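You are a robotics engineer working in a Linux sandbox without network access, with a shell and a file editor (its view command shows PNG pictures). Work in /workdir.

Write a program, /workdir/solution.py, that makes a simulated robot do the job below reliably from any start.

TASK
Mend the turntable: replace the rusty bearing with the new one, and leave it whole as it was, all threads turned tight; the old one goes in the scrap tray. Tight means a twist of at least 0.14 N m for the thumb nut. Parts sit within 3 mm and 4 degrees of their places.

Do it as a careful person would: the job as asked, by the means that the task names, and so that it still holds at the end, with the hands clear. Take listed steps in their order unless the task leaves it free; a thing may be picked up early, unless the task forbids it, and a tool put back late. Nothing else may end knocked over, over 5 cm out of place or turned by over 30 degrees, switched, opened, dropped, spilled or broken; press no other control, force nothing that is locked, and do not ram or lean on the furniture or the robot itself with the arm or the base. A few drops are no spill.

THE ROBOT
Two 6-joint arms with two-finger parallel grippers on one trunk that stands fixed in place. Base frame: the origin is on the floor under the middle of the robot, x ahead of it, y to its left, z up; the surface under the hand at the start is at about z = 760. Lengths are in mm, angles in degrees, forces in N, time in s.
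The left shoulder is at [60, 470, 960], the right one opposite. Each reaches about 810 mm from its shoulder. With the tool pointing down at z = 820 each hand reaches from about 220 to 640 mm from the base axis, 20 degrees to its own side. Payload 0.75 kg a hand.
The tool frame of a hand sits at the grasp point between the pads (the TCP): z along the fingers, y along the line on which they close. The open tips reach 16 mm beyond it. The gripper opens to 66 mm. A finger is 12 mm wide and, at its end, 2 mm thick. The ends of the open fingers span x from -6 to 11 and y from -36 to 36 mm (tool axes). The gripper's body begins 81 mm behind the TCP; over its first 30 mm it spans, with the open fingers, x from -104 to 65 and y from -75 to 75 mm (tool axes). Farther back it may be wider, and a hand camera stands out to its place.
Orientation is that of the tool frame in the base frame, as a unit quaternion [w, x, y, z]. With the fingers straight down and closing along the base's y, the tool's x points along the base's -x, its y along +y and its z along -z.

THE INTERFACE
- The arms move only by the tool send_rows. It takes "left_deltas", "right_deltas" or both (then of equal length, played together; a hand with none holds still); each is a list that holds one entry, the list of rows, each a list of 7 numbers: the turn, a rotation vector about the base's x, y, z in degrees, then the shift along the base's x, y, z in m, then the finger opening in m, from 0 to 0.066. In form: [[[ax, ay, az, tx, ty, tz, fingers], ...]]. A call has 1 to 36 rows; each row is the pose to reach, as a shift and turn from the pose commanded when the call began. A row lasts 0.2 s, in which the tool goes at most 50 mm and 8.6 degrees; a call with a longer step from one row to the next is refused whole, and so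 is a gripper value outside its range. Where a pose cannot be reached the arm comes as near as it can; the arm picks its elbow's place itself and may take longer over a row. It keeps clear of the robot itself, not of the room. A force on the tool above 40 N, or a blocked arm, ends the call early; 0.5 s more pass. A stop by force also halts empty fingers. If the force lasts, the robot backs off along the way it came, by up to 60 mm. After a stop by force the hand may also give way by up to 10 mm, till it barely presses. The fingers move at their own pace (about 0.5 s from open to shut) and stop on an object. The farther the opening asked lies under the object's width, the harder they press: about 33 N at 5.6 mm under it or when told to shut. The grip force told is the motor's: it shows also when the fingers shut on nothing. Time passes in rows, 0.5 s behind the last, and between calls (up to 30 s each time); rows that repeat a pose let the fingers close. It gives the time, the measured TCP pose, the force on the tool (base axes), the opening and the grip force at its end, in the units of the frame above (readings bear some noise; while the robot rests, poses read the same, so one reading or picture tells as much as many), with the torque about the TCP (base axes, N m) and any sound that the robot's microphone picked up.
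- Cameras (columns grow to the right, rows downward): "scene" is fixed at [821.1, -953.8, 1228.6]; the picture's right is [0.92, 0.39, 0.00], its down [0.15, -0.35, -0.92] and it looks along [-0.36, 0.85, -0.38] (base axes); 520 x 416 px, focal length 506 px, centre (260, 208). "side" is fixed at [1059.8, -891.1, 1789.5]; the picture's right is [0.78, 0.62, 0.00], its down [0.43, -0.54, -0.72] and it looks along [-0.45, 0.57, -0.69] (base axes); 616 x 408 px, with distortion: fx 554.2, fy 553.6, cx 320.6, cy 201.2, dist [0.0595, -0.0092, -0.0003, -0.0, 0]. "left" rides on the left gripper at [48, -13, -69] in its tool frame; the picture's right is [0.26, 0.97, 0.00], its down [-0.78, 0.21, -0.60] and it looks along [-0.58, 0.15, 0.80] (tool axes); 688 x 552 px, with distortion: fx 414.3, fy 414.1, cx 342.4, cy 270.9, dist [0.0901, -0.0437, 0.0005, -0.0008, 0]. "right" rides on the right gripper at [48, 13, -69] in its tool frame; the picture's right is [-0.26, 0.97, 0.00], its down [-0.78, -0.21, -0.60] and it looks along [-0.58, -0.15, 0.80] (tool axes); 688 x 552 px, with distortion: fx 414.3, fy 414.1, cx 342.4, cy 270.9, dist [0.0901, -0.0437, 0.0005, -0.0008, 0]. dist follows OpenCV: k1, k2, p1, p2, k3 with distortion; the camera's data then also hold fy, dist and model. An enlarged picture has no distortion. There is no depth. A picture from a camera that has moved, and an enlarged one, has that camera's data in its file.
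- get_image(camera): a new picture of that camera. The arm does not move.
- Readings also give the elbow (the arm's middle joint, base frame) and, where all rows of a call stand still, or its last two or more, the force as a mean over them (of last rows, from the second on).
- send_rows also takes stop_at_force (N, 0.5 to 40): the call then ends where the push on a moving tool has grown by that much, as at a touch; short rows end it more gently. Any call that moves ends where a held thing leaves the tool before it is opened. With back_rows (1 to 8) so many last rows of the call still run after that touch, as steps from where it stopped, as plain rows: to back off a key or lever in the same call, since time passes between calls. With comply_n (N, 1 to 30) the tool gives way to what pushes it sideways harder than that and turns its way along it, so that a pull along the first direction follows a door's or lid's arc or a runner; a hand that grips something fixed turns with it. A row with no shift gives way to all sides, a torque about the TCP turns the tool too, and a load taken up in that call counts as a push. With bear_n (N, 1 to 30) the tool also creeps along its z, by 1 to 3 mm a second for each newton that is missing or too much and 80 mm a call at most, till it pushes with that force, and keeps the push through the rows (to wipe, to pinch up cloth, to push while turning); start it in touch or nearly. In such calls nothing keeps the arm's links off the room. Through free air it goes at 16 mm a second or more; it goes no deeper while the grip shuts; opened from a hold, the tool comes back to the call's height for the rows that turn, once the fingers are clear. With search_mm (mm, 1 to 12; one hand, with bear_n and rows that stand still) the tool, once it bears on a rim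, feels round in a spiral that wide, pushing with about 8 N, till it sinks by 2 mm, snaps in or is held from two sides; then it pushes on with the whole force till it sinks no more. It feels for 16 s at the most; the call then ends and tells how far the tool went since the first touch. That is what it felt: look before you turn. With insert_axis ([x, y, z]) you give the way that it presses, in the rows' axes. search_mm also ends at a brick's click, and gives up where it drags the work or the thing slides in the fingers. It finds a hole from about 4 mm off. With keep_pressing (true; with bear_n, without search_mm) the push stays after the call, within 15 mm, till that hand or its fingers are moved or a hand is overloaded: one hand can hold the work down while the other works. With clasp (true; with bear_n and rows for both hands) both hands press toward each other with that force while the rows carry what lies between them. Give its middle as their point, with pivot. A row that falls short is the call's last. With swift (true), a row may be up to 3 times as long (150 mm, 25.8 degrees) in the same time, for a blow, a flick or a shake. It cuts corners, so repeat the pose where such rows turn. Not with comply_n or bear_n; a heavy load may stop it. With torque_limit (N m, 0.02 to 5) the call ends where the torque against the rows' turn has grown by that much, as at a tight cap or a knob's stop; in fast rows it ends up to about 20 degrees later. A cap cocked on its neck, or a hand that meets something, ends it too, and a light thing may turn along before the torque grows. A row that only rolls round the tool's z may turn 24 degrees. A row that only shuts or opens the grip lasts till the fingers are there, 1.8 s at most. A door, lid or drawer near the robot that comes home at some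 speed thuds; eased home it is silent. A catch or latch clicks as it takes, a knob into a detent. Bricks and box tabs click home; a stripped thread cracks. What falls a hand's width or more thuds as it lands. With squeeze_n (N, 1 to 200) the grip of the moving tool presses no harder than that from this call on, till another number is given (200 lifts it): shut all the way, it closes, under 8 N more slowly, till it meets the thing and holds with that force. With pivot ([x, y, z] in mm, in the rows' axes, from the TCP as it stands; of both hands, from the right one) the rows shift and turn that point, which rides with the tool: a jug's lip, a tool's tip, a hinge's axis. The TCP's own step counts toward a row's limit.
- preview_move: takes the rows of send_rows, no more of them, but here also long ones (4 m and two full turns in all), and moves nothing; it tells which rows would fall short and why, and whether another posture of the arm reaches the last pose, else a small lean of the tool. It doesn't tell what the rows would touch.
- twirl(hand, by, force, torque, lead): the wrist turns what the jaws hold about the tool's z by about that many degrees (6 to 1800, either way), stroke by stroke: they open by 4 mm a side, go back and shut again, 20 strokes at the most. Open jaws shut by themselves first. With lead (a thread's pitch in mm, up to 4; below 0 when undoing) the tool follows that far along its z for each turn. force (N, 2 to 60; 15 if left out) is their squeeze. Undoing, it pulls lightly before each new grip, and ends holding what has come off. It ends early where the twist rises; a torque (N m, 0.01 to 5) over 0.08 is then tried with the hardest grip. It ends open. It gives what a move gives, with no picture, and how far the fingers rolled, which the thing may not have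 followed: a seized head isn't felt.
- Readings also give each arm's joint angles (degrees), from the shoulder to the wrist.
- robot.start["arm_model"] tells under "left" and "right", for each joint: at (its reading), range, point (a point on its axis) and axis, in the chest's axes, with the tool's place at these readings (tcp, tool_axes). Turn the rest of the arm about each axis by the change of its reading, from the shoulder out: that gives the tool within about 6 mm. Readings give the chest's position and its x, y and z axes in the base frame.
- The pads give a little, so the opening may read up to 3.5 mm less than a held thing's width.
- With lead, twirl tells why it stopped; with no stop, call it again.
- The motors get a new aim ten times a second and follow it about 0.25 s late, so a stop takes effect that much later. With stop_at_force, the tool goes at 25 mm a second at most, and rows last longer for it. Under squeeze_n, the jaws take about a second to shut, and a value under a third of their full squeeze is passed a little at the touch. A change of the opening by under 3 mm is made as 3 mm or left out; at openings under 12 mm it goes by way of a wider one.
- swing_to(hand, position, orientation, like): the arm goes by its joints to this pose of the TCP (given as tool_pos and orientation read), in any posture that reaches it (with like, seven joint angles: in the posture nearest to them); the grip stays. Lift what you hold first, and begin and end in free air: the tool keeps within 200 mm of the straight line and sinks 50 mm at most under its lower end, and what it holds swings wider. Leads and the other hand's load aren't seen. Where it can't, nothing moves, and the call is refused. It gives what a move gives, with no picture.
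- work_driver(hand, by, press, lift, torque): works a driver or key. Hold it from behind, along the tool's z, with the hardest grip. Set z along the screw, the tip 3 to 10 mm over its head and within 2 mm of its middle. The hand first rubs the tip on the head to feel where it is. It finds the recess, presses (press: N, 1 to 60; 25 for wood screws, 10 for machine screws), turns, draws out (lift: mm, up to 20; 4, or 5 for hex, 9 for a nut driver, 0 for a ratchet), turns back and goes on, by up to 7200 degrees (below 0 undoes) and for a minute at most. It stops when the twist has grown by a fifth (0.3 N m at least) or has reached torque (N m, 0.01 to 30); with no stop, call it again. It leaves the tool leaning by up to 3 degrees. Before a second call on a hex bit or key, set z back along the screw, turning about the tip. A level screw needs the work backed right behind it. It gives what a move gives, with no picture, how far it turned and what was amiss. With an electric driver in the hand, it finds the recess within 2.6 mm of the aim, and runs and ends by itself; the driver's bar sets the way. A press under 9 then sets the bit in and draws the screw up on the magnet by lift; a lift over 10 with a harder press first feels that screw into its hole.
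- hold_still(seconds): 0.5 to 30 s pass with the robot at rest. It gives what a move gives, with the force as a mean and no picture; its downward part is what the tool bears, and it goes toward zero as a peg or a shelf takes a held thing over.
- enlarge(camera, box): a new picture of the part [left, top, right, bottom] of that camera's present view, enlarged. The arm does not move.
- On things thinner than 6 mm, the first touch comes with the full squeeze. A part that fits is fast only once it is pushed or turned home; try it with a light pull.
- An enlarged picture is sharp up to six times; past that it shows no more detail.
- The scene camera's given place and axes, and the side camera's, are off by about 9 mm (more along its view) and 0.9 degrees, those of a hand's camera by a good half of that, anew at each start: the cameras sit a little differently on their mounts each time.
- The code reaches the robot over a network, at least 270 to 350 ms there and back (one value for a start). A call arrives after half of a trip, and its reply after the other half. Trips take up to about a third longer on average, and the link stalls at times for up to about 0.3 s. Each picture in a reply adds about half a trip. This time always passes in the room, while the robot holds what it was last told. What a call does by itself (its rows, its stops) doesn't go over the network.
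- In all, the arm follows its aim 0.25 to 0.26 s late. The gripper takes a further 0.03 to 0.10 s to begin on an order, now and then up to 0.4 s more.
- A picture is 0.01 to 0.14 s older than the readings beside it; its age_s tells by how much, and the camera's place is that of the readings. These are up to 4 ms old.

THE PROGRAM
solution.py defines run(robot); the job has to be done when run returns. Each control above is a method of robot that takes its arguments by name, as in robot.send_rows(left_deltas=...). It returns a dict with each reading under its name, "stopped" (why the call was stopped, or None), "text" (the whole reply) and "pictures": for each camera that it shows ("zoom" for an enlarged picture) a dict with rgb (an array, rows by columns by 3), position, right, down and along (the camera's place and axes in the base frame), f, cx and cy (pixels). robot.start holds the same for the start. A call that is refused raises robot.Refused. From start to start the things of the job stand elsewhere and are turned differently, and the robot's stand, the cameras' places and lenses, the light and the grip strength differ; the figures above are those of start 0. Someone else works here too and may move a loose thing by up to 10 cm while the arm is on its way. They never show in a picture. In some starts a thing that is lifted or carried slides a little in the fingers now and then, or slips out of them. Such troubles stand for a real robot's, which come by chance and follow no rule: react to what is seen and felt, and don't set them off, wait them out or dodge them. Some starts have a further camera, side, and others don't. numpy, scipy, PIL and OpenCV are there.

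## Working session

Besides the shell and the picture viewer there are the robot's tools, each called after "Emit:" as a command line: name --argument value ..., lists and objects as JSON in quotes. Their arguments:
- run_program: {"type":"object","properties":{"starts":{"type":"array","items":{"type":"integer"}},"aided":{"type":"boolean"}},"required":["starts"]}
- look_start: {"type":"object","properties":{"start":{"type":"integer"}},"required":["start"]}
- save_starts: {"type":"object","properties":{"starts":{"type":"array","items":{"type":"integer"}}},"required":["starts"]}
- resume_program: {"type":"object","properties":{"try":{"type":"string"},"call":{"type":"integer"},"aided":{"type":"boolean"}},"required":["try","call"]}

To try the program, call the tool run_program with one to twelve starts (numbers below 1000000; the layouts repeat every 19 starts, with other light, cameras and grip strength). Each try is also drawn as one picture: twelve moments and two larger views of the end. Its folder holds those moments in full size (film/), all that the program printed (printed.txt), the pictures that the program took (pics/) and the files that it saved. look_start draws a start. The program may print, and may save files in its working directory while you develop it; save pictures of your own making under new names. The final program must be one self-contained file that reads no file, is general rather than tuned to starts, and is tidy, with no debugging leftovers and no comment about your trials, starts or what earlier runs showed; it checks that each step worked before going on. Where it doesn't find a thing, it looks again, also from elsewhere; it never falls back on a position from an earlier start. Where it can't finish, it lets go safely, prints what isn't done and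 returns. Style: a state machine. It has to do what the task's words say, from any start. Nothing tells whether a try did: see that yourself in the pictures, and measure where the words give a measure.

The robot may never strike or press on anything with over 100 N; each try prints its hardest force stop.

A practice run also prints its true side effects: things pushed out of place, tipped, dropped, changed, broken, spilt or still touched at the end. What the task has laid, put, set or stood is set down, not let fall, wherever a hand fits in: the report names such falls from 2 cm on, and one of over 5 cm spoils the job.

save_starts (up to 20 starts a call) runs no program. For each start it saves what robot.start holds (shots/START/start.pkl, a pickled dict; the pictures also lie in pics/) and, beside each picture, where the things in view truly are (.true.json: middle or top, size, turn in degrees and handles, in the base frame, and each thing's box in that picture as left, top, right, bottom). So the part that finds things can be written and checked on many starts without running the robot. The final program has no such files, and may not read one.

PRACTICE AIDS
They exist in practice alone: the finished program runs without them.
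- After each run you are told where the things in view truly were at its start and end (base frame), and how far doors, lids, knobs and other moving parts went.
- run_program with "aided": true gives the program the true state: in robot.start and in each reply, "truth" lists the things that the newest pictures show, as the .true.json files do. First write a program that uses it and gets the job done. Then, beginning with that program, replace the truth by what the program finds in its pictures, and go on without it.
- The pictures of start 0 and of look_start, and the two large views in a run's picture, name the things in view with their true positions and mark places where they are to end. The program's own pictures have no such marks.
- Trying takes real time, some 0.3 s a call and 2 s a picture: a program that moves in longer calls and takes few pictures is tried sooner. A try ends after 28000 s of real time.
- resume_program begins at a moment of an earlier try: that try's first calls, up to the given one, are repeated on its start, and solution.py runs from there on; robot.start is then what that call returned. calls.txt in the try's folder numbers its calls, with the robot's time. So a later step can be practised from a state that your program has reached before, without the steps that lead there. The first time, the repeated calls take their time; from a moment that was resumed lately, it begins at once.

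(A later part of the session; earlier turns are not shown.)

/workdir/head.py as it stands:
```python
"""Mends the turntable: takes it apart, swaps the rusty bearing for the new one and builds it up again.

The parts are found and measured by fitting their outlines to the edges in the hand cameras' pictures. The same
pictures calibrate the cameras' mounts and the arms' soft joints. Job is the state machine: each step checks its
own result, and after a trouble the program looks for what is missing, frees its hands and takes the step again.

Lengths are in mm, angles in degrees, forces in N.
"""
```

```bash
cd /workdir && wc -l src/*.py && cat dg.sh mk.sh final.sh
```

```text
  131 src/a_geom.py
  123 src/b_view.py
  261 src/c_arm.py
  225 src/d_parts.py
  516 src/e_site.py
  380 src/f_job.py
 1636 total
#!/bin/bash
# dg.sh RUN FROM TO [grep -v pattern]
grep -v '>>' runs/$1/diag.txt | sed 's/array//g' | awk -v a=$2 -v b=$3 '$1>=a && $1<=b' | grep -v -i -E "${4:-XXXX}" | cut -c1-170
#!/bin/bash
# mk.sh EXP [RUNDIR CALL]
cd /workdir; cat src/[a-z]_*.py devrun.py dj.py $1 > solution.py
if [ -n "$2" ]; then python3 - $2 $3 >> solution.py <<'PY'
import sys,pickle,zlib,base64
s=pickle.load(open(sys.argv[1]+'/snaps.pkl','rb'));n=int(sys.argv[2])
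print('\nSNAPSHOT=%r'%base64.b64encode(zlib.compress(pickle.dumps((n,s[n])))).decode())
PY
fi
python3 -c "import ast;ast.parse(open('solution.py').read())"
#!/bin/bash
cd /workdir; (cat head.py src/[a-z]_*.py; printf '\n\ndef run(robot):\n    Job(robot).run()\n') > solution.py
python3 -c "import ast;ast.parse(open('solution.py').read())"; md5sum solution.py; wc -l solution.py
```

```bash
cd /workdir && cat src/a_geom.py src/b_view.py
```

```text
from collections import namedtuple
from enum import Enum
from functools import partial

import cv2
import numpy as np
from scipy.spatial import cKDTree
from scipy.spatial.transform import Rotation

UP = np.array([0.0, 0.0, 1.0])
LEVEL = np.eye(3)


class Trouble(Exception):
    """A step did not work out."""


# ---------------------------------------------------------------- geometry

def turn(vector):
    """Rotation matrix of a rotation vector in degrees."""
    return cv2.Rodrigues(np.radians(np.asarray(vector, float)))[0]


def turn_vector(matrix):
    return Rotation.from_matrix(matrix).as_rotvec(degrees=True)


def frame_of(axes):
    """The rotation matrix whose columns are nearest to three axes."""
    return Rotation.from_matrix(np.array(axes, float).T).as_matrix()


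def unit(vector):
    return vector / np.linalg.norm(vector, axis=-1, keepdims=True)


def heading(degrees):
    return np.array([np.cos(np.radians(degrees)), np.sin(np.radians(degrees)), 0.0])


def bearing_of(vector):
    return np.degrees(np.arctan2(vector[1], vector[0]))


def wrapped(degrees):
    return (degrees + 180) % 360 - 180


def angle_between(a, b):
    return np.degrees(np.arccos(np.clip(unit(a) @ unit(b), -1, 1)))


def turn_onto(a, b):
    """The smallest rotation that takes direction a to direction b."""
    axis = np.cross(a, b)
    return turn(axis / max(np.linalg.norm(axis), 1e-12) * angle_between(a, b))


def at_height(point, z):
    return np.array([point[0], point[1], z], float)


def gap(a, b):
    """Horizontal distance of two points."""
    return float(np.hypot(a[0] - b[0], a[1] - b[1]))


def distance_to_rod(points, a, b):
    """How near the points come to the stretch from a to b."""
    share = np.clip((points - a) @ (b - a) / ((b - a) @ (b - a)), 0, 1)
    return np.linalg.norm(points - a - share[:, None] * (b - a), axis=1).min(initial=np.inf)


def pointing_down(yaw, lean=0.0):
    """Tool axes with the fingers down and the camera looking towards yaw; lean tips the fingers that way."""
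    return turn([0, 0, yaw]) @ turn([0, -lean, 0]) @ np.diag([-1.0, 1.0, -1.0])


def lattice(*ranges):
    return np.stack(np.meshgrid(*ranges), -1).reshape(-1, len(ranges))


def line(a, b, count):
    """An outline (points, tangents) along a straight edge."""
    return a + (np.arange(count)[:, None] + 0.5) / count * (b - a), np.tile(unit(b - a), (count, 1))


def arc(radius, z, count, middle=0.0, half=180.0):
    angles = np.radians(middle + half * ((2 * np.arange(count) + 1) / count - 1))
    x, y = np.cos(angles), np.sin(angles)
    return np.stack([radius * x, radius * y, np.full(count, z)], 1), np.stack([-y, x, 0 * x], 1)


def join(outlines):
    return tuple(map(np.concatenate, zip(*outlines)))


def rectangle(middle, half, spacing):
    """The outline of a level rectangle, with points about so many mm apart."""
    corners = middle + np.array([[-1, -1, 0], [1, -1, 0], [1, 1, 0], [-1, 1, 0]]) * [*half, 0]
    return join([line(a, b, int(np.linalg.norm(b - a) / spacing) + 1) for a, b in zip(corners, np.roll(corners, 1, 0))])


class Pose:
    """A rigid frame: origin p and axes R (columns)."""

    def __init__(self, p, R=LEVEL):
        self.p, self.R = np.array(p, float), np.array(R, float)

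    def __mul__(self, other):
        return Pose(self.to_outer(other.p), self.R @ other.R)

    def inverse(self):
        return Pose(-self.p @ self.R, self.R.T)

    def to_outer(self, points):
        return points @ self.R.T + self.p

    def to_inner(self, points):
        return (points - self.p) @ self.R

    def shifted(self, offset):
        return Pose(self.p + offset, self.R)

    def towards(self, other, share):
        return Pose(self.p + share * (other.p - self.p), turn(share * turn_vector(other.R @ self.R.T)) @ self.R)

    @property
    def axis(self):
        return self.R[:, 2]


# ---------------------------------------------------------------- pictures

class View:
    """One picture with its lens. Points are given in the camera's own frame."""

    def __init__(self, picture, balance=1.0):
        self.rgb = np.asarray(np.multiply(picture["rgb"], balance), np.float32)
        self.height, self.width = self.rgb.shape[:2]
        self.focal = np.array([picture["f"], picture.get("fy", picture["f"])], float)
        self.centre = np.array([picture["cx"], picture["cy"]], float) - 0.5
        self.dist = np.array(picture.get("dist", np.zeros(5)), float)
        axes = frame_of([picture["right"], picture["down"], picture["along"]])
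        self.stated = self.pose = Pose(picture["position"], axes)
        self.tone = cv2.GaussianBlur(100 * np.log(self.rgb + 25), (0, 0), 0.8)
        self.hidden = np.zeros((self.height, self.width), np.uint8)
        self.fields = {}

    def pixels(self, points):
        xy = np.clip(points[..., :2] / np.maximum(points[..., 2:], 1.0), -3, 3)
        k1, k2, p1, p2, k3 = self.dist
        x, y = xy[..., 0], xy[..., 1]
        r2 = np.minimum(x * x + y * y, 1.5)
        gain = 1 + r2 * (k1 + r2 * (k2 + r2 * k3))
        bent = np.stack([x * gain + 2 * p1 * x * y + p2 * (r2 + 2 * x * x),
                         y * gain + p1 * (r2 + 2 * y * y) + 2 * p2 * x * y], -1)
        return bent * self.focal + self.centre

    def project(self, points):
        """Pixels of points in the base frame."""
        return self.pixels(self.pose.to_inner(np.asarray(points, float)))

    @staticmethod
    def sample(image, pixels, mode=cv2.INTER_LINEAR, outside=0):
        flat = np.asarray(pixels, np.float32).reshape(-1, 2)
        grid = np.pad(flat, ((0, -len(flat) % 1024), (0, 0))).reshape(-1, 1024, 2)
        found = cv2.remap(image, grid, None, mode, borderValue=outside)
        return found.reshape(-1, *image.shape[2:])[:len(flat)].reshape(pixels.shape[:-1] + image.shape[2:])

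    def shows(self, pixels, margin=4):
        inside = np.all((pixels > margin) & (pixels < np.array([self.width, self.height]) - 1 - margin), -1)
        return inside & (self.sample(self.hidden, pixels, cv2.INTER_NEAREST) == 0)

    def hide(self, points, margin=4):
        """Leaves the hull of some points out of all searches."""
        points = points[points[:, 2] > 3]
        if len(points) > 2:
            hull = cv2.convexHull(np.round(self.pixels(points)).astype(np.int32))
            cv2.fillConvexPoly(self.hidden, hull, 1)
            cv2.polylines(self.hidden, [hull], True, 1, 2 * margin)
            self.fields = {}

    def edge_field(self, blur):
        """The direction of edges as a doubled angle, of length 1 on a clear edge."""
        if blur not in self.fields:
            dx = cv2.Sobel(self.tone, cv2.CV_32F, 1, 0, scale=1 / 8)
            dy = cv2.Sobel(self.tone, cv2.CV_32F, 0, 1, scale=1 / 8)
            xx, yy, xy = (dx * dx).sum(2), (dy * dy).sum(2), (dx * dy).sum(2)
            field = np.dstack([xx - yy, 2 * xy]) / (xx + yy + 16)[..., None] * (self.hidden == 0)[..., None]
            self.fields[blur] = cv2.GaussianBlur(field, (0, 0), blur)
        return self.fields[blur]

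    def outline(self, points, tangents):
        pixels = self.pixels(points)
        along = self.pixels(points + 0.1 * tangents) - pixels + 1e-9
        return pixels, unit(np.stack([-along[..., 1], along[..., 0]], -1))

    def agreement(self, points, tangents, blur):
        """How well the picture's edges run along each of many candidate outlines."""
        pixels, normal = self.outline(points, tangents)
        field = self.sample(self.edge_field(blur), pixels)
        nx, ny = normal[..., 0], normal[..., 1]
        return (field[..., 0] * (nx * nx - ny * ny) + field[..., 1] * 2 * nx * ny).mean(-1)

    def edges_near(self, pixels, normal, reach):
        """Offsets along each normal of the three strongest edges, and their strengths."""
        steps = np.arange(-reach - 1.5, reach + 1.51, 0.5)
        across = pixels[:, None] + steps[:, None] * normal[:, None]
        side = np.stack([normal[:, 1], -normal[:, 0]], -1)[:, None]
        profile = sum(self.sample(self.tone, across + k * side) for k in (-3, -1.5, 0, 1.5, 3)) / 5
        level = np.exp(profile / 100)
        slope = np.linalg.norm(level[:, 4:] - level[:, :-4], axis=2) / 2
        left, mid, right = slope[:, :-2], slope[:, 1:-1], slope[:, 2:]
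        offset = steps[3:-3] + 0.25 * (left - right) / np.minimum(left - 2 * mid + right, -1e-6)
        strength = 100 * mid / level[:, 3:-3].mean(2)
        strength *= (mid > left) & (mid >= right) & self.shows(across[:, 3:-3])
        best = np.argsort(-strength, 1)[:, :3]
        return np.take_along_axis(offset, best, 1), np.take_along_axis(strength, best, 1)


Fit = namedtuple("Fit", "x support visible")


def fit_outlines(sights, guess, spread, reaches, prior=None):
    """Fits x so that in each (view, shape) the outline shape(x) -> (points, tangents) lies on edges.

    x is held to the prior within its spread. support is the share of the visible outline that found an edge.
    """
    x = np.array(guess, float)
    prior = x.copy() if prior is None else prior
    stiffness = np.diag(1 / np.square(np.asarray(spread, float)))
    for reach in reaches:
        parts = []
        for view, shape in sights:
            pixels, normal = view.outline(*shape(x))
            slopes = np.stack([((view.pixels(shape(x + step)[0]) - pixels) * normal).sum(1) / 0.01
                               for step in 0.01 * np.eye(len(x))], 1)
            parts.append((slopes, view.shows(pixels), *view.edges_near(pixels, normal, reach)))
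        slopes, visible, offset, strength = map(np.concatenate, zip(*parts))
        trust = strength ** 2 / (strength ** 2 + 16) * (strength > 1.5) * visible[:, None]
        trust *= np.sqrt(strength / (strength[:, :1] + 1e-6))
        change = np.zeros(len(x))
        for scale in np.geomspace(0.6 * reach, max(0.6, 0.2 * reach), 6):
            miss = offset - (slopes @ change)[:, None]
            weight = trust / (1 + (miss / scale) ** 2) ** 2
            pick = np.arange(len(miss)), weight.argmax(1)
            miss, weight = miss[pick], weight[pick]
            change += np.linalg.solve(slopes.T @ (weight[:, None] * slopes) + stiffness,
                                      slopes.T @ (weight * miss) + stiffness @ (prior - x - change))
        x += change
    on_edge = (np.abs(miss) < 1.2) & (trust[pick] > 0.15)
    return Fit(x, on_edge.sum() / max(visible.sum(), 1), visible.mean())
```

```bash
cd /workdir && cat src/c_arm.py src/d_parts.py
```

```text
# ---------------------------------------------------------------- arms

JOINTS = [0, 1, 3, 4, 5, 6]     # the third reading is no joint
TIP = 16.0                      # the fingertips' reach beyond the TCP
WIDE = 66.0                     # the fingers' widest opening
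ROWS = 36                       # in one call, at the most
STIFFNESS = np.array([3.0, 4.4, 4.5, 2.0, 0.8, 0.25])     # of the joints, N m a degree
FRICTION = np.array([0.14, 0.52, 0.38, 0.12, 0.12, 0.22])  # how far an aim must lie beyond a joint to move it, degrees
SHOULDER = np.eye(6)[1]                                   # it sags and drags the more, the farther the arm reaches
FINEST = np.array([0.04, 0.08, 0.08, 0.12, 0.12, 0.3])    # the least step that a joint is moved for, degrees


def finger_outline(opening):
    """The straight edges of both fingers that the hand's camera sees, in tool axes."""
    front, back = np.array([7.95, opening / 2 - 0.1, TIP]), np.array([-2.15, opening / 2 - 0.1, TIP])
    outer = front + [0, 1.6, 0]
    edges = [(outer, np.array([5.75, 13.4, -30]), 20), (front, back - front, 10),
             (back, np.array([-10.55, 2.9, -30]), 20)]
    return join([line((start + 0.08 * way) * [1, k, 1], (start + 0.92 * way) * [1, k, 1], count)
                 for k in (-1, 1) for start, way, count in edges])


def finger_hulls(opening):
    blade = np.array([[8, 0, TIP], [-2.2, 0, TIP], [8, 1.6, TIP], [18, 24, -36], [18, 5, -36],
                      [-23, 6, -44], [-23, 27, -44]])
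    root = np.array([[18, 5, -34], [26, 5, -40], [28, 5, -50], [26, 28, -40], [28, 30, -50], [18, 26, -34],
                     [-23, 6, -44], [-23, 30, -50], [-28, 7, -62], [15, 7, -62]])
    return [(part + [0, opening / 2, 0]) * [1, k, 1] for k in (-1, 1) for part in (blade, root)]


class Arm:
    """One arm. Poses are true ones: the motors' readings, mended by what the hand's camera has shown.

    A joint only moves once its aim lies beyond its friction, so each aim is sent ahead by that much.
    """

    def __init__(self, robot, side):
        self.robot, self.side = robot, side
        start, model = robot.start, robot.start["arm_model"][side]
        chest = np.array(start["chest position"])
        self.zero = np.array(model["at"])[JOINTS]
        self.limits = np.array(model["range"])[JOINTS]
        self.axes = unit(np.array(model["axis"])[JOINTS])
        self.points = np.array(model["point"])[JOINTS] + chest
        self.home = Pose(np.array(model["tcp"]) + chest, frame_of(model["tool_axes"]))
        self.shoulder = self.points[1]
        self.outward = np.sign(self.shoulder[1])
        camera = View(start["pictures"][side]).stated
        self.mount = self.stated_mount = Pose([48, -13 * self.outward, -69], self.home.R.T @ camera.R)
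        self.camera_bias = camera.p - (self.home * self.mount).p
        self.balance = np.ones(3)
        self.offsets, self.mark = np.zeros(6), np.zeros(2)
        self.doubt = np.diag(np.square([0.5, 1.0, 1.5, 2.5, 2.5, 4.0, 1000, 1000]))
        self.q = self.zero.copy()
        self.read(start)
        self.aim, self.aim_known = self.q.copy(), False
        self.sag = np.array([0.0, -0.05, -0.33, 0.0, -0.03, 0.0])
        self.load, self.load_centre = 0.0, np.zeros(3)
        self.grip = WIDE

    # -- kinematics

    def chain(self, q):
        """The tool's pose at these joint angles, and its change (mm, degrees) per degree of each."""
        link, axes, points = Pose(np.zeros(3)), [], []
        for axis, point, angle in zip(self.axes, self.points, q - self.zero):
            axes.append(link.R @ axis)
            points.append(link.to_outer(point))
            rotation = turn(axis * angle)
            link = link * Pose(point - rotation @ point, rotation)
        tool = link * self.home
        return tool, np.vstack([np.radians(np.cross(axes, tool.p - points)).T, np.transpose(axes)])

    def solve(self, pose, near):
        """Joint angles of a pose in the posture of near, or None."""
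        q = np.array(near, float)
        for _ in range(60):
            tool, jacobian = self.chain(q)
            miss = np.append(pose.p - tool.p, turn_vector(pose.R @ tool.R.T))
            if np.abs(miss).max() < 1e-3:
                return q
            step = np.linalg.solve(jacobian.T @ jacobian + 1e-5 * np.eye(6), jacobian.T @ miss)
            q += step * min(1.0, 15 / np.abs(step).max())
            q[2] = max(q[2], 4.0)
        return None

    @property
    def pose(self):
        return self.chain(self.q + self.offsets)[0]

    # -- readings

    def read(self, reply):
        key = self.side + "_"
        q = np.array(reply[key + "joint angles"])[JOINTS]
        tool, jacobian = self.chain(q)
        rows = np.vstack([jacobian[:3] / 0.2, np.eye(6) / 0.04])
        misses = np.append((np.array(reply[key + "tool_pos"]) - tool.p) / 0.2, np.zeros(6))
        self.q = q + np.linalg.lstsq(rows, misses, rcond=None)[0]
        self.opening = reply[key + "grip_width"]
        self.grip_force = reply[key + "gripper_force"]
        self.moment = np.array(reply[key + "moment"])
        self.reply = reply

    def look(self):
        view = View(self.robot.get_image(camera=self.side)["pictures"][self.side], self.balance)
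        stated_tool = view.stated.shifted(-self.camera_bias) * self.stated_mount.inverse()
        q = self.solve(stated_tool, self.q)
        if q is not None:
            self.q = q
        view.pose = self.pose * self.mount
        view.opening = self.opening
        return view

    def look_past_fingers(self):
        view = self.look()
        for hull in finger_hulls(self.opening):
            view.hide(self.mount.to_inner(hull))
        return view

    # -- calibration

    def fit_mount(self, views):
        """Finds the camera's true place on the hand from the fingers' outlines."""
        shifts = lattice(*[np.arange(-reach, reach + 0.1, 1.5) for reach in (24, 15, 27)])
        score = 0
        for view in views:
            points, tangents = finger_outline(view.opening)
            seen = self.stated_mount.to_inner(points[None, ::2] - shifts[:, None])
            score = score + view.agreement(seen, tangents[::2] @ self.stated_mount.R, 4)

        def mount(x):
            return Pose(self.stated_mount.p + x[:3], turn(x[3:]) @ self.stated_mount.R)

        def shape(view):
            points, tangents = finger_outline(view.opening)
            return lambda x: (mount(x).to_inner(points), tangents @ mount(x).R)

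        found = fit_outlines([(view, shape(view)) for view in views], np.append(shifts[score.argmax()], np.zeros(3)),
                             [30, 30, 30, 1, 1, 1], (12, 8, 5, 3, 2, 2))
        if found.support > 0.7:
            self.mount = mount(found.x)
        return found.support > 0.7

    def new_mark(self, place, doubt):
        """Tells the calibration where the turntable stands, to within so many mm."""
        self.mark = np.array(place[:2], float)
        self.doubt[6:], self.doubt[:, 6:] = 0, 0
        self.doubt[6:, 6:] = np.eye(2) * doubt ** 2

    def calibrate(self, view, seen, level):
        """Mends the joints' offsets and the mark, so that a disc that was seen lies flat at its level on the mark."""
        in_camera = view.pose.inverse() * seen

        def miss(x):
            disc = self.chain(self.q + x[:6])[0] * self.mount * in_camera
            return np.append(disc.p - [x[6], x[7], level], np.degrees(disc.axis[:2]))

        self.doubt[:6, :6] += np.eye(6) * 0.1 ** 2
        distance = np.linalg.norm(in_camera.p)
        noise = np.diag(np.square([0.003 * distance] * 3 + [0.1 + 0.001 * distance] * 2))
        x = before = np.append(self.offsets, self.mark)
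        for _ in range(3):
            slopes = np.stack([(miss(x + step) - miss(x)) / 0.01 for step in 0.01 * np.eye(8)], 1)
            gain = self.doubt @ slopes.T @ np.linalg.inv(slopes @ self.doubt @ slopes.T + noise)
            x = before - gain @ (miss(x) - slopes @ (x - before))
        self.offsets, self.mark = x[:6], x[6:]
        self.doubt -= gain @ slopes @ self.doubt
        view.pose = self.pose * self.mount
        return view.pose * in_camera

    # -- motion

    def joints_for(self, pose, near):
        """The motors' readings at a true pose."""
        q = self.solve(pose, near + self.offsets)
        if q is not None:
            q = wrapped(q - self.offsets)
        if q is None or np.any(q < self.limits[:, 0]) or np.any(q > self.limits[:, 1]):
            raise Trouble("the %s arm can't reach %s" % (self.side, np.round(pose.p)))
        return q

    def slack(self, q):
        """The aim under which no joint pushes either way at q, and the friction that lies on both sides of it."""
        tool, jacobian = self.chain(q)
        weight, reach = -self.load * UP / 1000, gap(tool.p, self.shoulder) / 1000
        torques = np.degrees(jacobian[:3].T @ weight) + jacobian[3:].T @ np.cross(tool.R @ self.load_centre, weight)
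        return q + self.sag - 2.9 * reach * SHOULDER - torques / STIFFNESS, FRICTION + 1.4 * reach * SHOULDER

    def neutral(self, q):
        return self.slack(q)[0]

    def send(self, aims, grips=None, **options):
        """Plays rows of joint aims and openings. Returns why the robot stopped them, or None."""
        if not self.aim_known:
            self.swing(self.neutral(self.q))
        grips = [self.grip] * len(aims) if grips is None else grips
        for first in range(0, len(aims), ROWS):
            origin, rows = self.chain(self.aim)[0], []
            for aim, self.grip in zip(aims[first:first + ROWS], grips[first:]):
                pose = self.chain(aim)[0]
                rows.append([*turn_vector(pose.R @ origin.R.T).tolist(), *((pose.p - origin.p) / 1000).tolist(),
                             self.grip / 1000])
            self.read(self.robot.send_rows(**{self.side + "_deltas": [rows]}, **options))
            self.aim, self.aim_known = aim, not self.reply["stopped"]
            if self.reply["stopped"]:
                self.aim = self.neutral(self.q)
                return self.reply["stopped"]
        return None

    def swing(self, aim):
        """Sets the aim outright: finer than rows, but not in a straight line. For short ways."""
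        pose = self.chain(aim)[0]
        x, y, z, w = Rotation.from_matrix(pose.R).as_quat().tolist()
        self.read(self.robot.swing_to(hand=self.side, position=pose.p.tolist(), orientation=[w, x, y, z],
                                      like=np.insert(aim, 2, 0).tolist()))
        self.aim, self.aim_known = aim, not self.reply["stopped"]
        return self.reply["stopped"]

    def follow(self, poses):
        """Goes through true poses, one a row. Returns why it was stopped, or None."""
        q, aims = self.q, [self.aim if self.aim_known else self.neutral(self.q)]
        for pose in poses:
            goal = self.joints_for(pose, q)
            way = np.sign(goal - q) * (np.abs(goal - q) > FINEST.min())
            neutral, friction = self.slack(goal)
            aim = neutral + np.where(way == 0, np.clip(aims[-1] - neutral, -friction, friction), way * friction)
            idle = aim - aims[-1] - (goal - q)
            if len(aims) == 1 and np.abs(idle).max() > 0.7:
                aims.append(aims[0] + 0.8 * idle)
            a, b = self.chain(aims[-1])[0], self.chain(aim)[0]
            count = int(max(np.linalg.norm(b.p - a.p) / 46, np.linalg.norm(turn_vector(b.R @ a.R.T)) / 8)) + 1
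            aims += list(np.linspace(aims[-1], aim, count + 1)[1:])
            q = np.where(way == 0, q, goal)
        return self.send(aims[1:])

    def hop(self, pose, trim=False):
        """Makes a short, fine move. A trim, in free air, also learns how far the joints sag."""
        before, goal = self.q, self.joints_for(pose, self.q)
        way = np.sign(goal - before) * (np.abs(goal - before) > FINEST)
        neutral, friction = self.slack(np.where(way == 0, before, goal))
        stopped = self.swing(neutral + way * friction * (0.95 if trim else 1))
        if trim and not stopped:
            lead = self.aim - self.neutral(self.q)
            surprise = lead - way * friction
            dragged = (way != 0) & ((way * (self.q - before) > 0.08) | (way * surprise > 0))
            self.sag += 0.15 * np.where(dragged, surprise, lead - np.clip(lead, -friction, friction))
        return stopped

    def relax(self):
        """Takes the push off all joints."""
        self.swing(self.neutral(self.q))

    def set_grip(self, opening, rows=2, **options):
        return self.send([self.aim] * rows, [float(np.clip(opening, 0, WIDE))] * rows, **options)

    def roll(self, to, rows=15, **options):
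        """Rolls the wrist to a joint angle."""
        return self.send(list(np.linspace(self.aim, np.append(self.aim[:5], to), rows + 1))[1:], **options)


# ---------------------------------------------------------------- the things of the job

TABLE_TOP, BOARD_TOP = 760.0, 770.0
BOARD_HALF = np.array([140.0, 310.0])
RAIL_REST = np.array([50.0, 220.0, 25.0])       # the middle of the rails' top, on the board
TRAY_HALF = np.array([60.0, 50.0])
TRAY_FLOOR, TRAY_RIM = 4.0, 26.0
BAT_WOOD = np.array([1.37, 1.0, 0.665])         # the bat's red, green and blue without a camera's colour cast
PLAY = 3.0                                      # how far a part may seem to be off its seat, mm or degrees
THREAD, PITCH = 7.0, 1.25                       # how far the nut rises till it is free, and how far in a turn

# How a part is gripped: its width there, the opening on the way in, how far the tips go below its top,
# where its axis lies in the tool's x and y, and its weight.
Grip = namedtuple("Grip", "width opening depth x y weight")


class Thing:
    """Something to keep clear of; body holds points on its upper faces."""

    def __init__(self, name, body):
        self.name, self.body = name, body


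class Part(Thing):
    """A round part. Its frame lies in the middle of its top, with z along its axis.

    seat is the height of its top over the board when it is mounted. rims are circles (radius, z) that show all
    round, skirts are circles that show on the camera's side only, and shafts are cylinders (radius, z, z).
    colour tells whether the red, green and blue of its top are right, and match is the least that a sighting needs.
    """

    def __init__(self, name, radius, height, seat, rims, skirts=(), shafts=(), grip=None, colour=None, match=0.6):
        circles = [arc(r, z, int(6 + 0.7 * r))[0] for rim, z in rims for r in np.arange(rim, 0, -14)]
        super().__init__(name, np.vstack(circles))
        self.radius, self.height, self.seat, self.grip = radius, height, seat, grip
        self.rims, self.skirts, self.shafts, self.colour, self.match = rims, skirts, shafts, colour, match
        self.hull = np.vstack([arc(r + 0.6, z, 24)[0] for r, z in [*rims, *skirts]])

    def outline(self, eye):
        """The edges that show from eye, in the part's frame."""
        side, distance = bearing_of(eye), max(np.hypot(eye[0], eye[1]), 1e-6)

        def half_seen(radius):
            return np.degrees(np.arccos(min(radius / distance, 1.0)))

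        edges = [arc(radius, z, int(16 + 1.4 * radius)) for radius, z in self.rims]
        edges += [arc(radius, z, int((16 + 1.4 * radius) * half_seen(radius) / 180), side, half_seen(radius))
                  for radius, z in self.skirts if half_seen(radius) > 30]
        for radius, low, high in self.shafts:
            for sign in (-1, 1):
                foot = radius * heading(side + sign * half_seen(radius))
                edges.append(line(foot + low * UP, foot + high * UP, int(3 + (high - low) / 3)))
        return join(edges)

    def colour_in(self, view, pose):
        """The red, green and blue that the top shows at a pose, or None if it is hidden."""
        pixels = view.project(pose.to_outer(arc(0.7 * self.radius, 0, 24)[0]))
        colours = view.sample(view.rgb, pixels)[view.shows(pixels)] + 5
        return np.median(colours, 0) if len(colours) else None

    def has_its_colour(self, view, pose):
        colour = self.colour_in(view, pose)
        return self.colour is None or colour is not None and self.colour(*colour)


FOOT = Part("foot", 62, 107, 107, rims=[(61.85, -102.6), (29.8, -91.0), (2.87, 0)],
            shafts=[(5.95, -42, -15), (4.0, -9, -2)])
OLD = Part("rusty bearing", 17.5, 11, 51, rims=[(17.35, 0), (6.6, 0)], skirts=[(17.3, -10.3)],
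           grip=Grip(34, 54, 8.5, 2.9, 0, 0.5), colour=lambda r, g, b: r > 1.3 * g and r > 2.3 * b, match=0.52)
NEW = Part("new bearing", 17.5, 11, 51, rims=[(16.9, 0), (7.15, 0)], skirts=OLD.skirts,
           grip=OLD.grip, colour=lambda r, g, b: max(r, g, b) < 1.6 * min(r, g, b), match=0.57)
PLATE = Part("plate", 56, 44, 95, rims=[(54.95, -9.0), (19.8, 0), (6.4, 0)], skirts=[(21.0, -1.2)],
             grip=Grip(41.5, 58, 7, 2.9, 0, 3.5))
NUT = Part("thumb nut", 14, 12, 108, rims=[(12.95, 0), (4.05, 0)], skirts=[(13.7, -11.6)],
           grip=Grip(26.5, 38, 9.5, 0, 0, 0.4), colour=lambda r, g, b: g * g > 1.3 * r * b or b > 130)
BAT = Part("wooden bat", 78, 22, 108, rims=[(77.9, -1.0), (21.75, -1.3)], skirts=[(77.9, -21.5)],
           grip=Grip(56.3, 61, 7, 2.9, -50.5, 3.8), colour=lambda r, g, b: r > 1.35 * b)

RAIL_EDGES = join([rectangle(RAIL_REST + [0, y, 0], (50, 5.5), 6) for y in (-35, 35)])
RAILS = Thing("rails", RAIL_EDGES[0])
TRAY = Thing("scrap tray", np.vstack([rectangle(TRAY_RIM * UP, TRAY_HALF - inset, 7)[0] for inset in (0, 3)]))
# The leaflet's easel stands just past the board's right end; this ridge holds it with room to spare.
EASEL = Thing("leaflet", np.array([[x, -BOARD_HALF[1] - y, z]
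                                   for y in (25, 60, 110, 160, 220, 280, 340, 400)
                                   for z in np.linspace(0, 255, 13)
                                   for x in np.linspace(-145 + 0.53 * z, 100 - 0.2 * z, 9)]))


# ---------------------------------------------------------------- finding them in pictures

# match tells how well the visible share of the outline lies on edges and runs along them, from 0 to 1.
Sighting = namedtuple("Sighting", "pose match visible")
SLANTS = [turn(angle * heading(way)) for angle, step in ((18, 60), (36, 30)) for way in range(0, 360, step)]


def refine(view, part, guess, shift=(20, 20, 20), tilt=5.0, reaches=(8, 5, 3, 2), prior=None):
    """Fits a part's pose to the edges near a guess; shift and tilt say how far it may leave the prior."""
    prior = prior or guess
    points, tangents = part.outline(guess.to_inner(view.pose.p))

    def pose(x):
        return Pose(guess.p + x[:3], guess.R @ turn([x[3], x[4], 0]))

    def shape(x):
        placed = view.pose.inverse() * pose(x)
        return placed.to_outer(points), tangents @ placed.R.T

    lean = turn_vector(turn_onto(UP, guess.R.T @ prior.axis))
    found = fit_outlines([(view, shape)], np.zeros(5), [*shift, tilt, tilt], reaches,
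                         np.append(prior.p - guess.p, lean[:2]))
    fitted, along = shape(found.x)
    shown = view.shows(view.pixels(fitted))
    agreement = view.agreement(fitted[shown], along[shown], 0.8) if shown.any() else 0.0
    return Sighting(pose(found.x), (found.support + agreement) / 2, found.visible)


def peaks(grid, score, apart, count):
    """The indices of the best scores that lie well apart on a grid."""
    score = score.copy()
    for _ in range(count):
        best = score.argmax()
        if score[best] == -np.inf:
            return
        yield best
        score[np.linalg.norm(grid[:, :2] - grid[best, :2], axis=1) < apart] = -np.inf


def candidates(view, part, guess, across, rise, count):
    """The places within across mm of a guess (and rise mm above or below) where a part's outline fits best."""
    pixel = np.linalg.norm(guess.p - view.pose.p) / view.focal[0]
    step = max(3.5 * pixel, across / 45)
    steps = np.arange(-(across // step), across // step + 1) * step
    heights = np.linspace(-rise, rise, 1 + 2 * int(rise * part.radius / (3.5 * view.focal[0] * pixel ** 2) + 0.7))
    ray = (guess.p - view.pose.p) / min(guess.p[2] - view.pose.p[2], -30)
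    grid = lattice(steps, steps, heights if len(heights) > 1 else [0])
    shifts = grid * [1, 1, 0] + grid[:, 2:] * ray
    points, tangents = part.outline(guess.to_inner(view.pose.p))
    every = len(points) // 50 + 1
    points, tangents = view.pose.to_inner(guess.to_outer(points[::every])), tangents[::every] @ guess.R.T @ view.pose.R
    blur = float(np.clip(np.round(0.6 * step / pixel), 2, 6))
    score = np.concatenate([view.agreement(points + block[:, None] @ view.pose.R, tangents, blur)
                            for block in np.array_split(shifts, len(shifts) // 4000 + 1)])
    return [guess.shifted(shifts[best]) for best in peaks(grid, score, 2.2 * step, count)]


def search(view, part, guess, across, rise=8.0, tilt=3.0, allowed=lambda point: True, slants=(LEVEL,)):
    """The pose of a part around a guess, which is tried at each of some slants; None if nothing looks like it."""
    found = [refine(view, part, start, (50, 50, rise / 2), tilt, (10, 6, 4, 2, 2),
                    Pose(at_height(start.p, guess.p[2]), start.R))
             for slant in slants
             for start in candidates(view, part, Pose(guess.p, slant @ guess.R), across, rise, 4 + int(across / 25))]
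    found = [s for s in found if s.match > part.match and s.visible > 0.3 and allowed(s.pose.p)
             and part.has_its_colour(view, s.pose)]
    return max(found, key=lambda s: s.match * s.visible ** 0.5).pose if found else None


def on_board(x):
    """The pose at (x, y, yaw) on the level of the board."""
    return Pose([x[0], x[1], BOARD_TOP], turn([0, 0, x[2]]))


def flat_shape(view, outline):
    """An outline as the camera has it, for each (x, y, yaw) on the board."""
    def shape(x):
        placed = view.pose.inverse() * on_board(x)
        return placed.to_outer(outline[0]), outline[1] @ placed.R.T
    return shape


def find_board(views, point):
    """The pose of the board, which has this point on it, from its edges and its rails; or None."""
    outline = join([rectangle(np.zeros(3), BOARD_HALF, 15), RAIL_EDGES])
    sights = [(view, flat_shape(view, outline)) for view in views]
    shifts, yaws = lattice(np.arange(-98, 99, 7.0), np.arange(-210, 211, 7.0), [0]), np.arange(-10, 10.1, 2)
    score = np.zeros((len(yaws), len(shifts)))
    for row, yaw in zip(score, yaws):
        for view, shape in sights:
            seen, along = shape(at_height(point, yaw))
            row += view.agreement(seen[::2] + shifts[:, None] @ view.pose.R, along[::2], 4)
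    grid = np.vstack([at_height(point, yaw) + shifts for yaw in yaws])
    fits = [fit_outlines(sights, grid[best], [30, 30, 5], (10, 6, 4, 3, 3))
            for best in peaks(grid, score.ravel(), 12, 8)]
    found = max(fits, key=lambda fit: (fit.support - 0.25) * fit.visible)
    return on_board(found.x) if found.support > 0.4 else None


def redness(view, points):
    """1 where a point looks as red as the tray, -1 where it doesn't, 0 where it is hidden."""
    pixels = view.project(points)
    return np.sign(view.sample(view.tone, pixels) @ [1, -2, 1] - 35) * view.shows(pixels)


def tray_match(view, middles, yaw):
    """How well a tray at each of these places matches the picture: red within its rim, and not red around it."""
    R = turn([0, 0, yaw])
    eye = (view.pose.p - middles.mean(0)) @ R
    inside = np.vstack([rectangle(TRAY_RIM * UP, TRAY_HALF - inset, 14)[0] for inset in (3, 6, 11, 20)])
    around = np.vstack([rectangle(np.zeros(3), TRAY_HALF + margin, 14)[0] for margin in (1, 4, 9)])
    facing = np.any((np.abs(around[:, :2]) > TRAY_HALF) & (np.sign(around[:, :2]) * eye[:2] > TRAY_HALF), 1)
    around[~facing, 2] = TRAY_RIM
    signs = np.repeat([1, -1], [len(inside), len(around)])
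    return (redness(view, np.vstack([inside, around]) @ R.T + middles[:, None]) * signs).mean(1)


def tray_is_at(view, tray):
    floor = tray.to_outer(lattice(*[np.arange(10 - half, half - 9, 10) for half in TRAY_HALF], [TRAY_FLOOR]))
    red = redness(view, floor)
    return red.sum() > 0.75 * np.abs(red).sum()


def find_tray(view, board):
    """The pose of the tray, from its colour; or None."""
    spots = board.to_outer(lattice(*[np.arange(-half, half, 8) for half in BOARD_HALF + 40], [TRAY_RIM / 2]))
    red = spots[redness(view, spots) > 0]
    if len(red) < 80:
        return None
    middles = lattice(np.arange(-26, 27, 2), np.arange(-26, 27, 2), [0]) + at_height(np.median(red, 0), BOARD_TOP)
    yaws = np.arange(0, 180, 3)
    score = np.array([tray_match(view, middles, yaw) for yaw in yaws])
    best = score.max(1).argmax()
    if score.max() < 0.65:
        return None
    return on_board(at_height(middles[score[best] > score.max() - 0.02].mean(0), yaws[best]))
```

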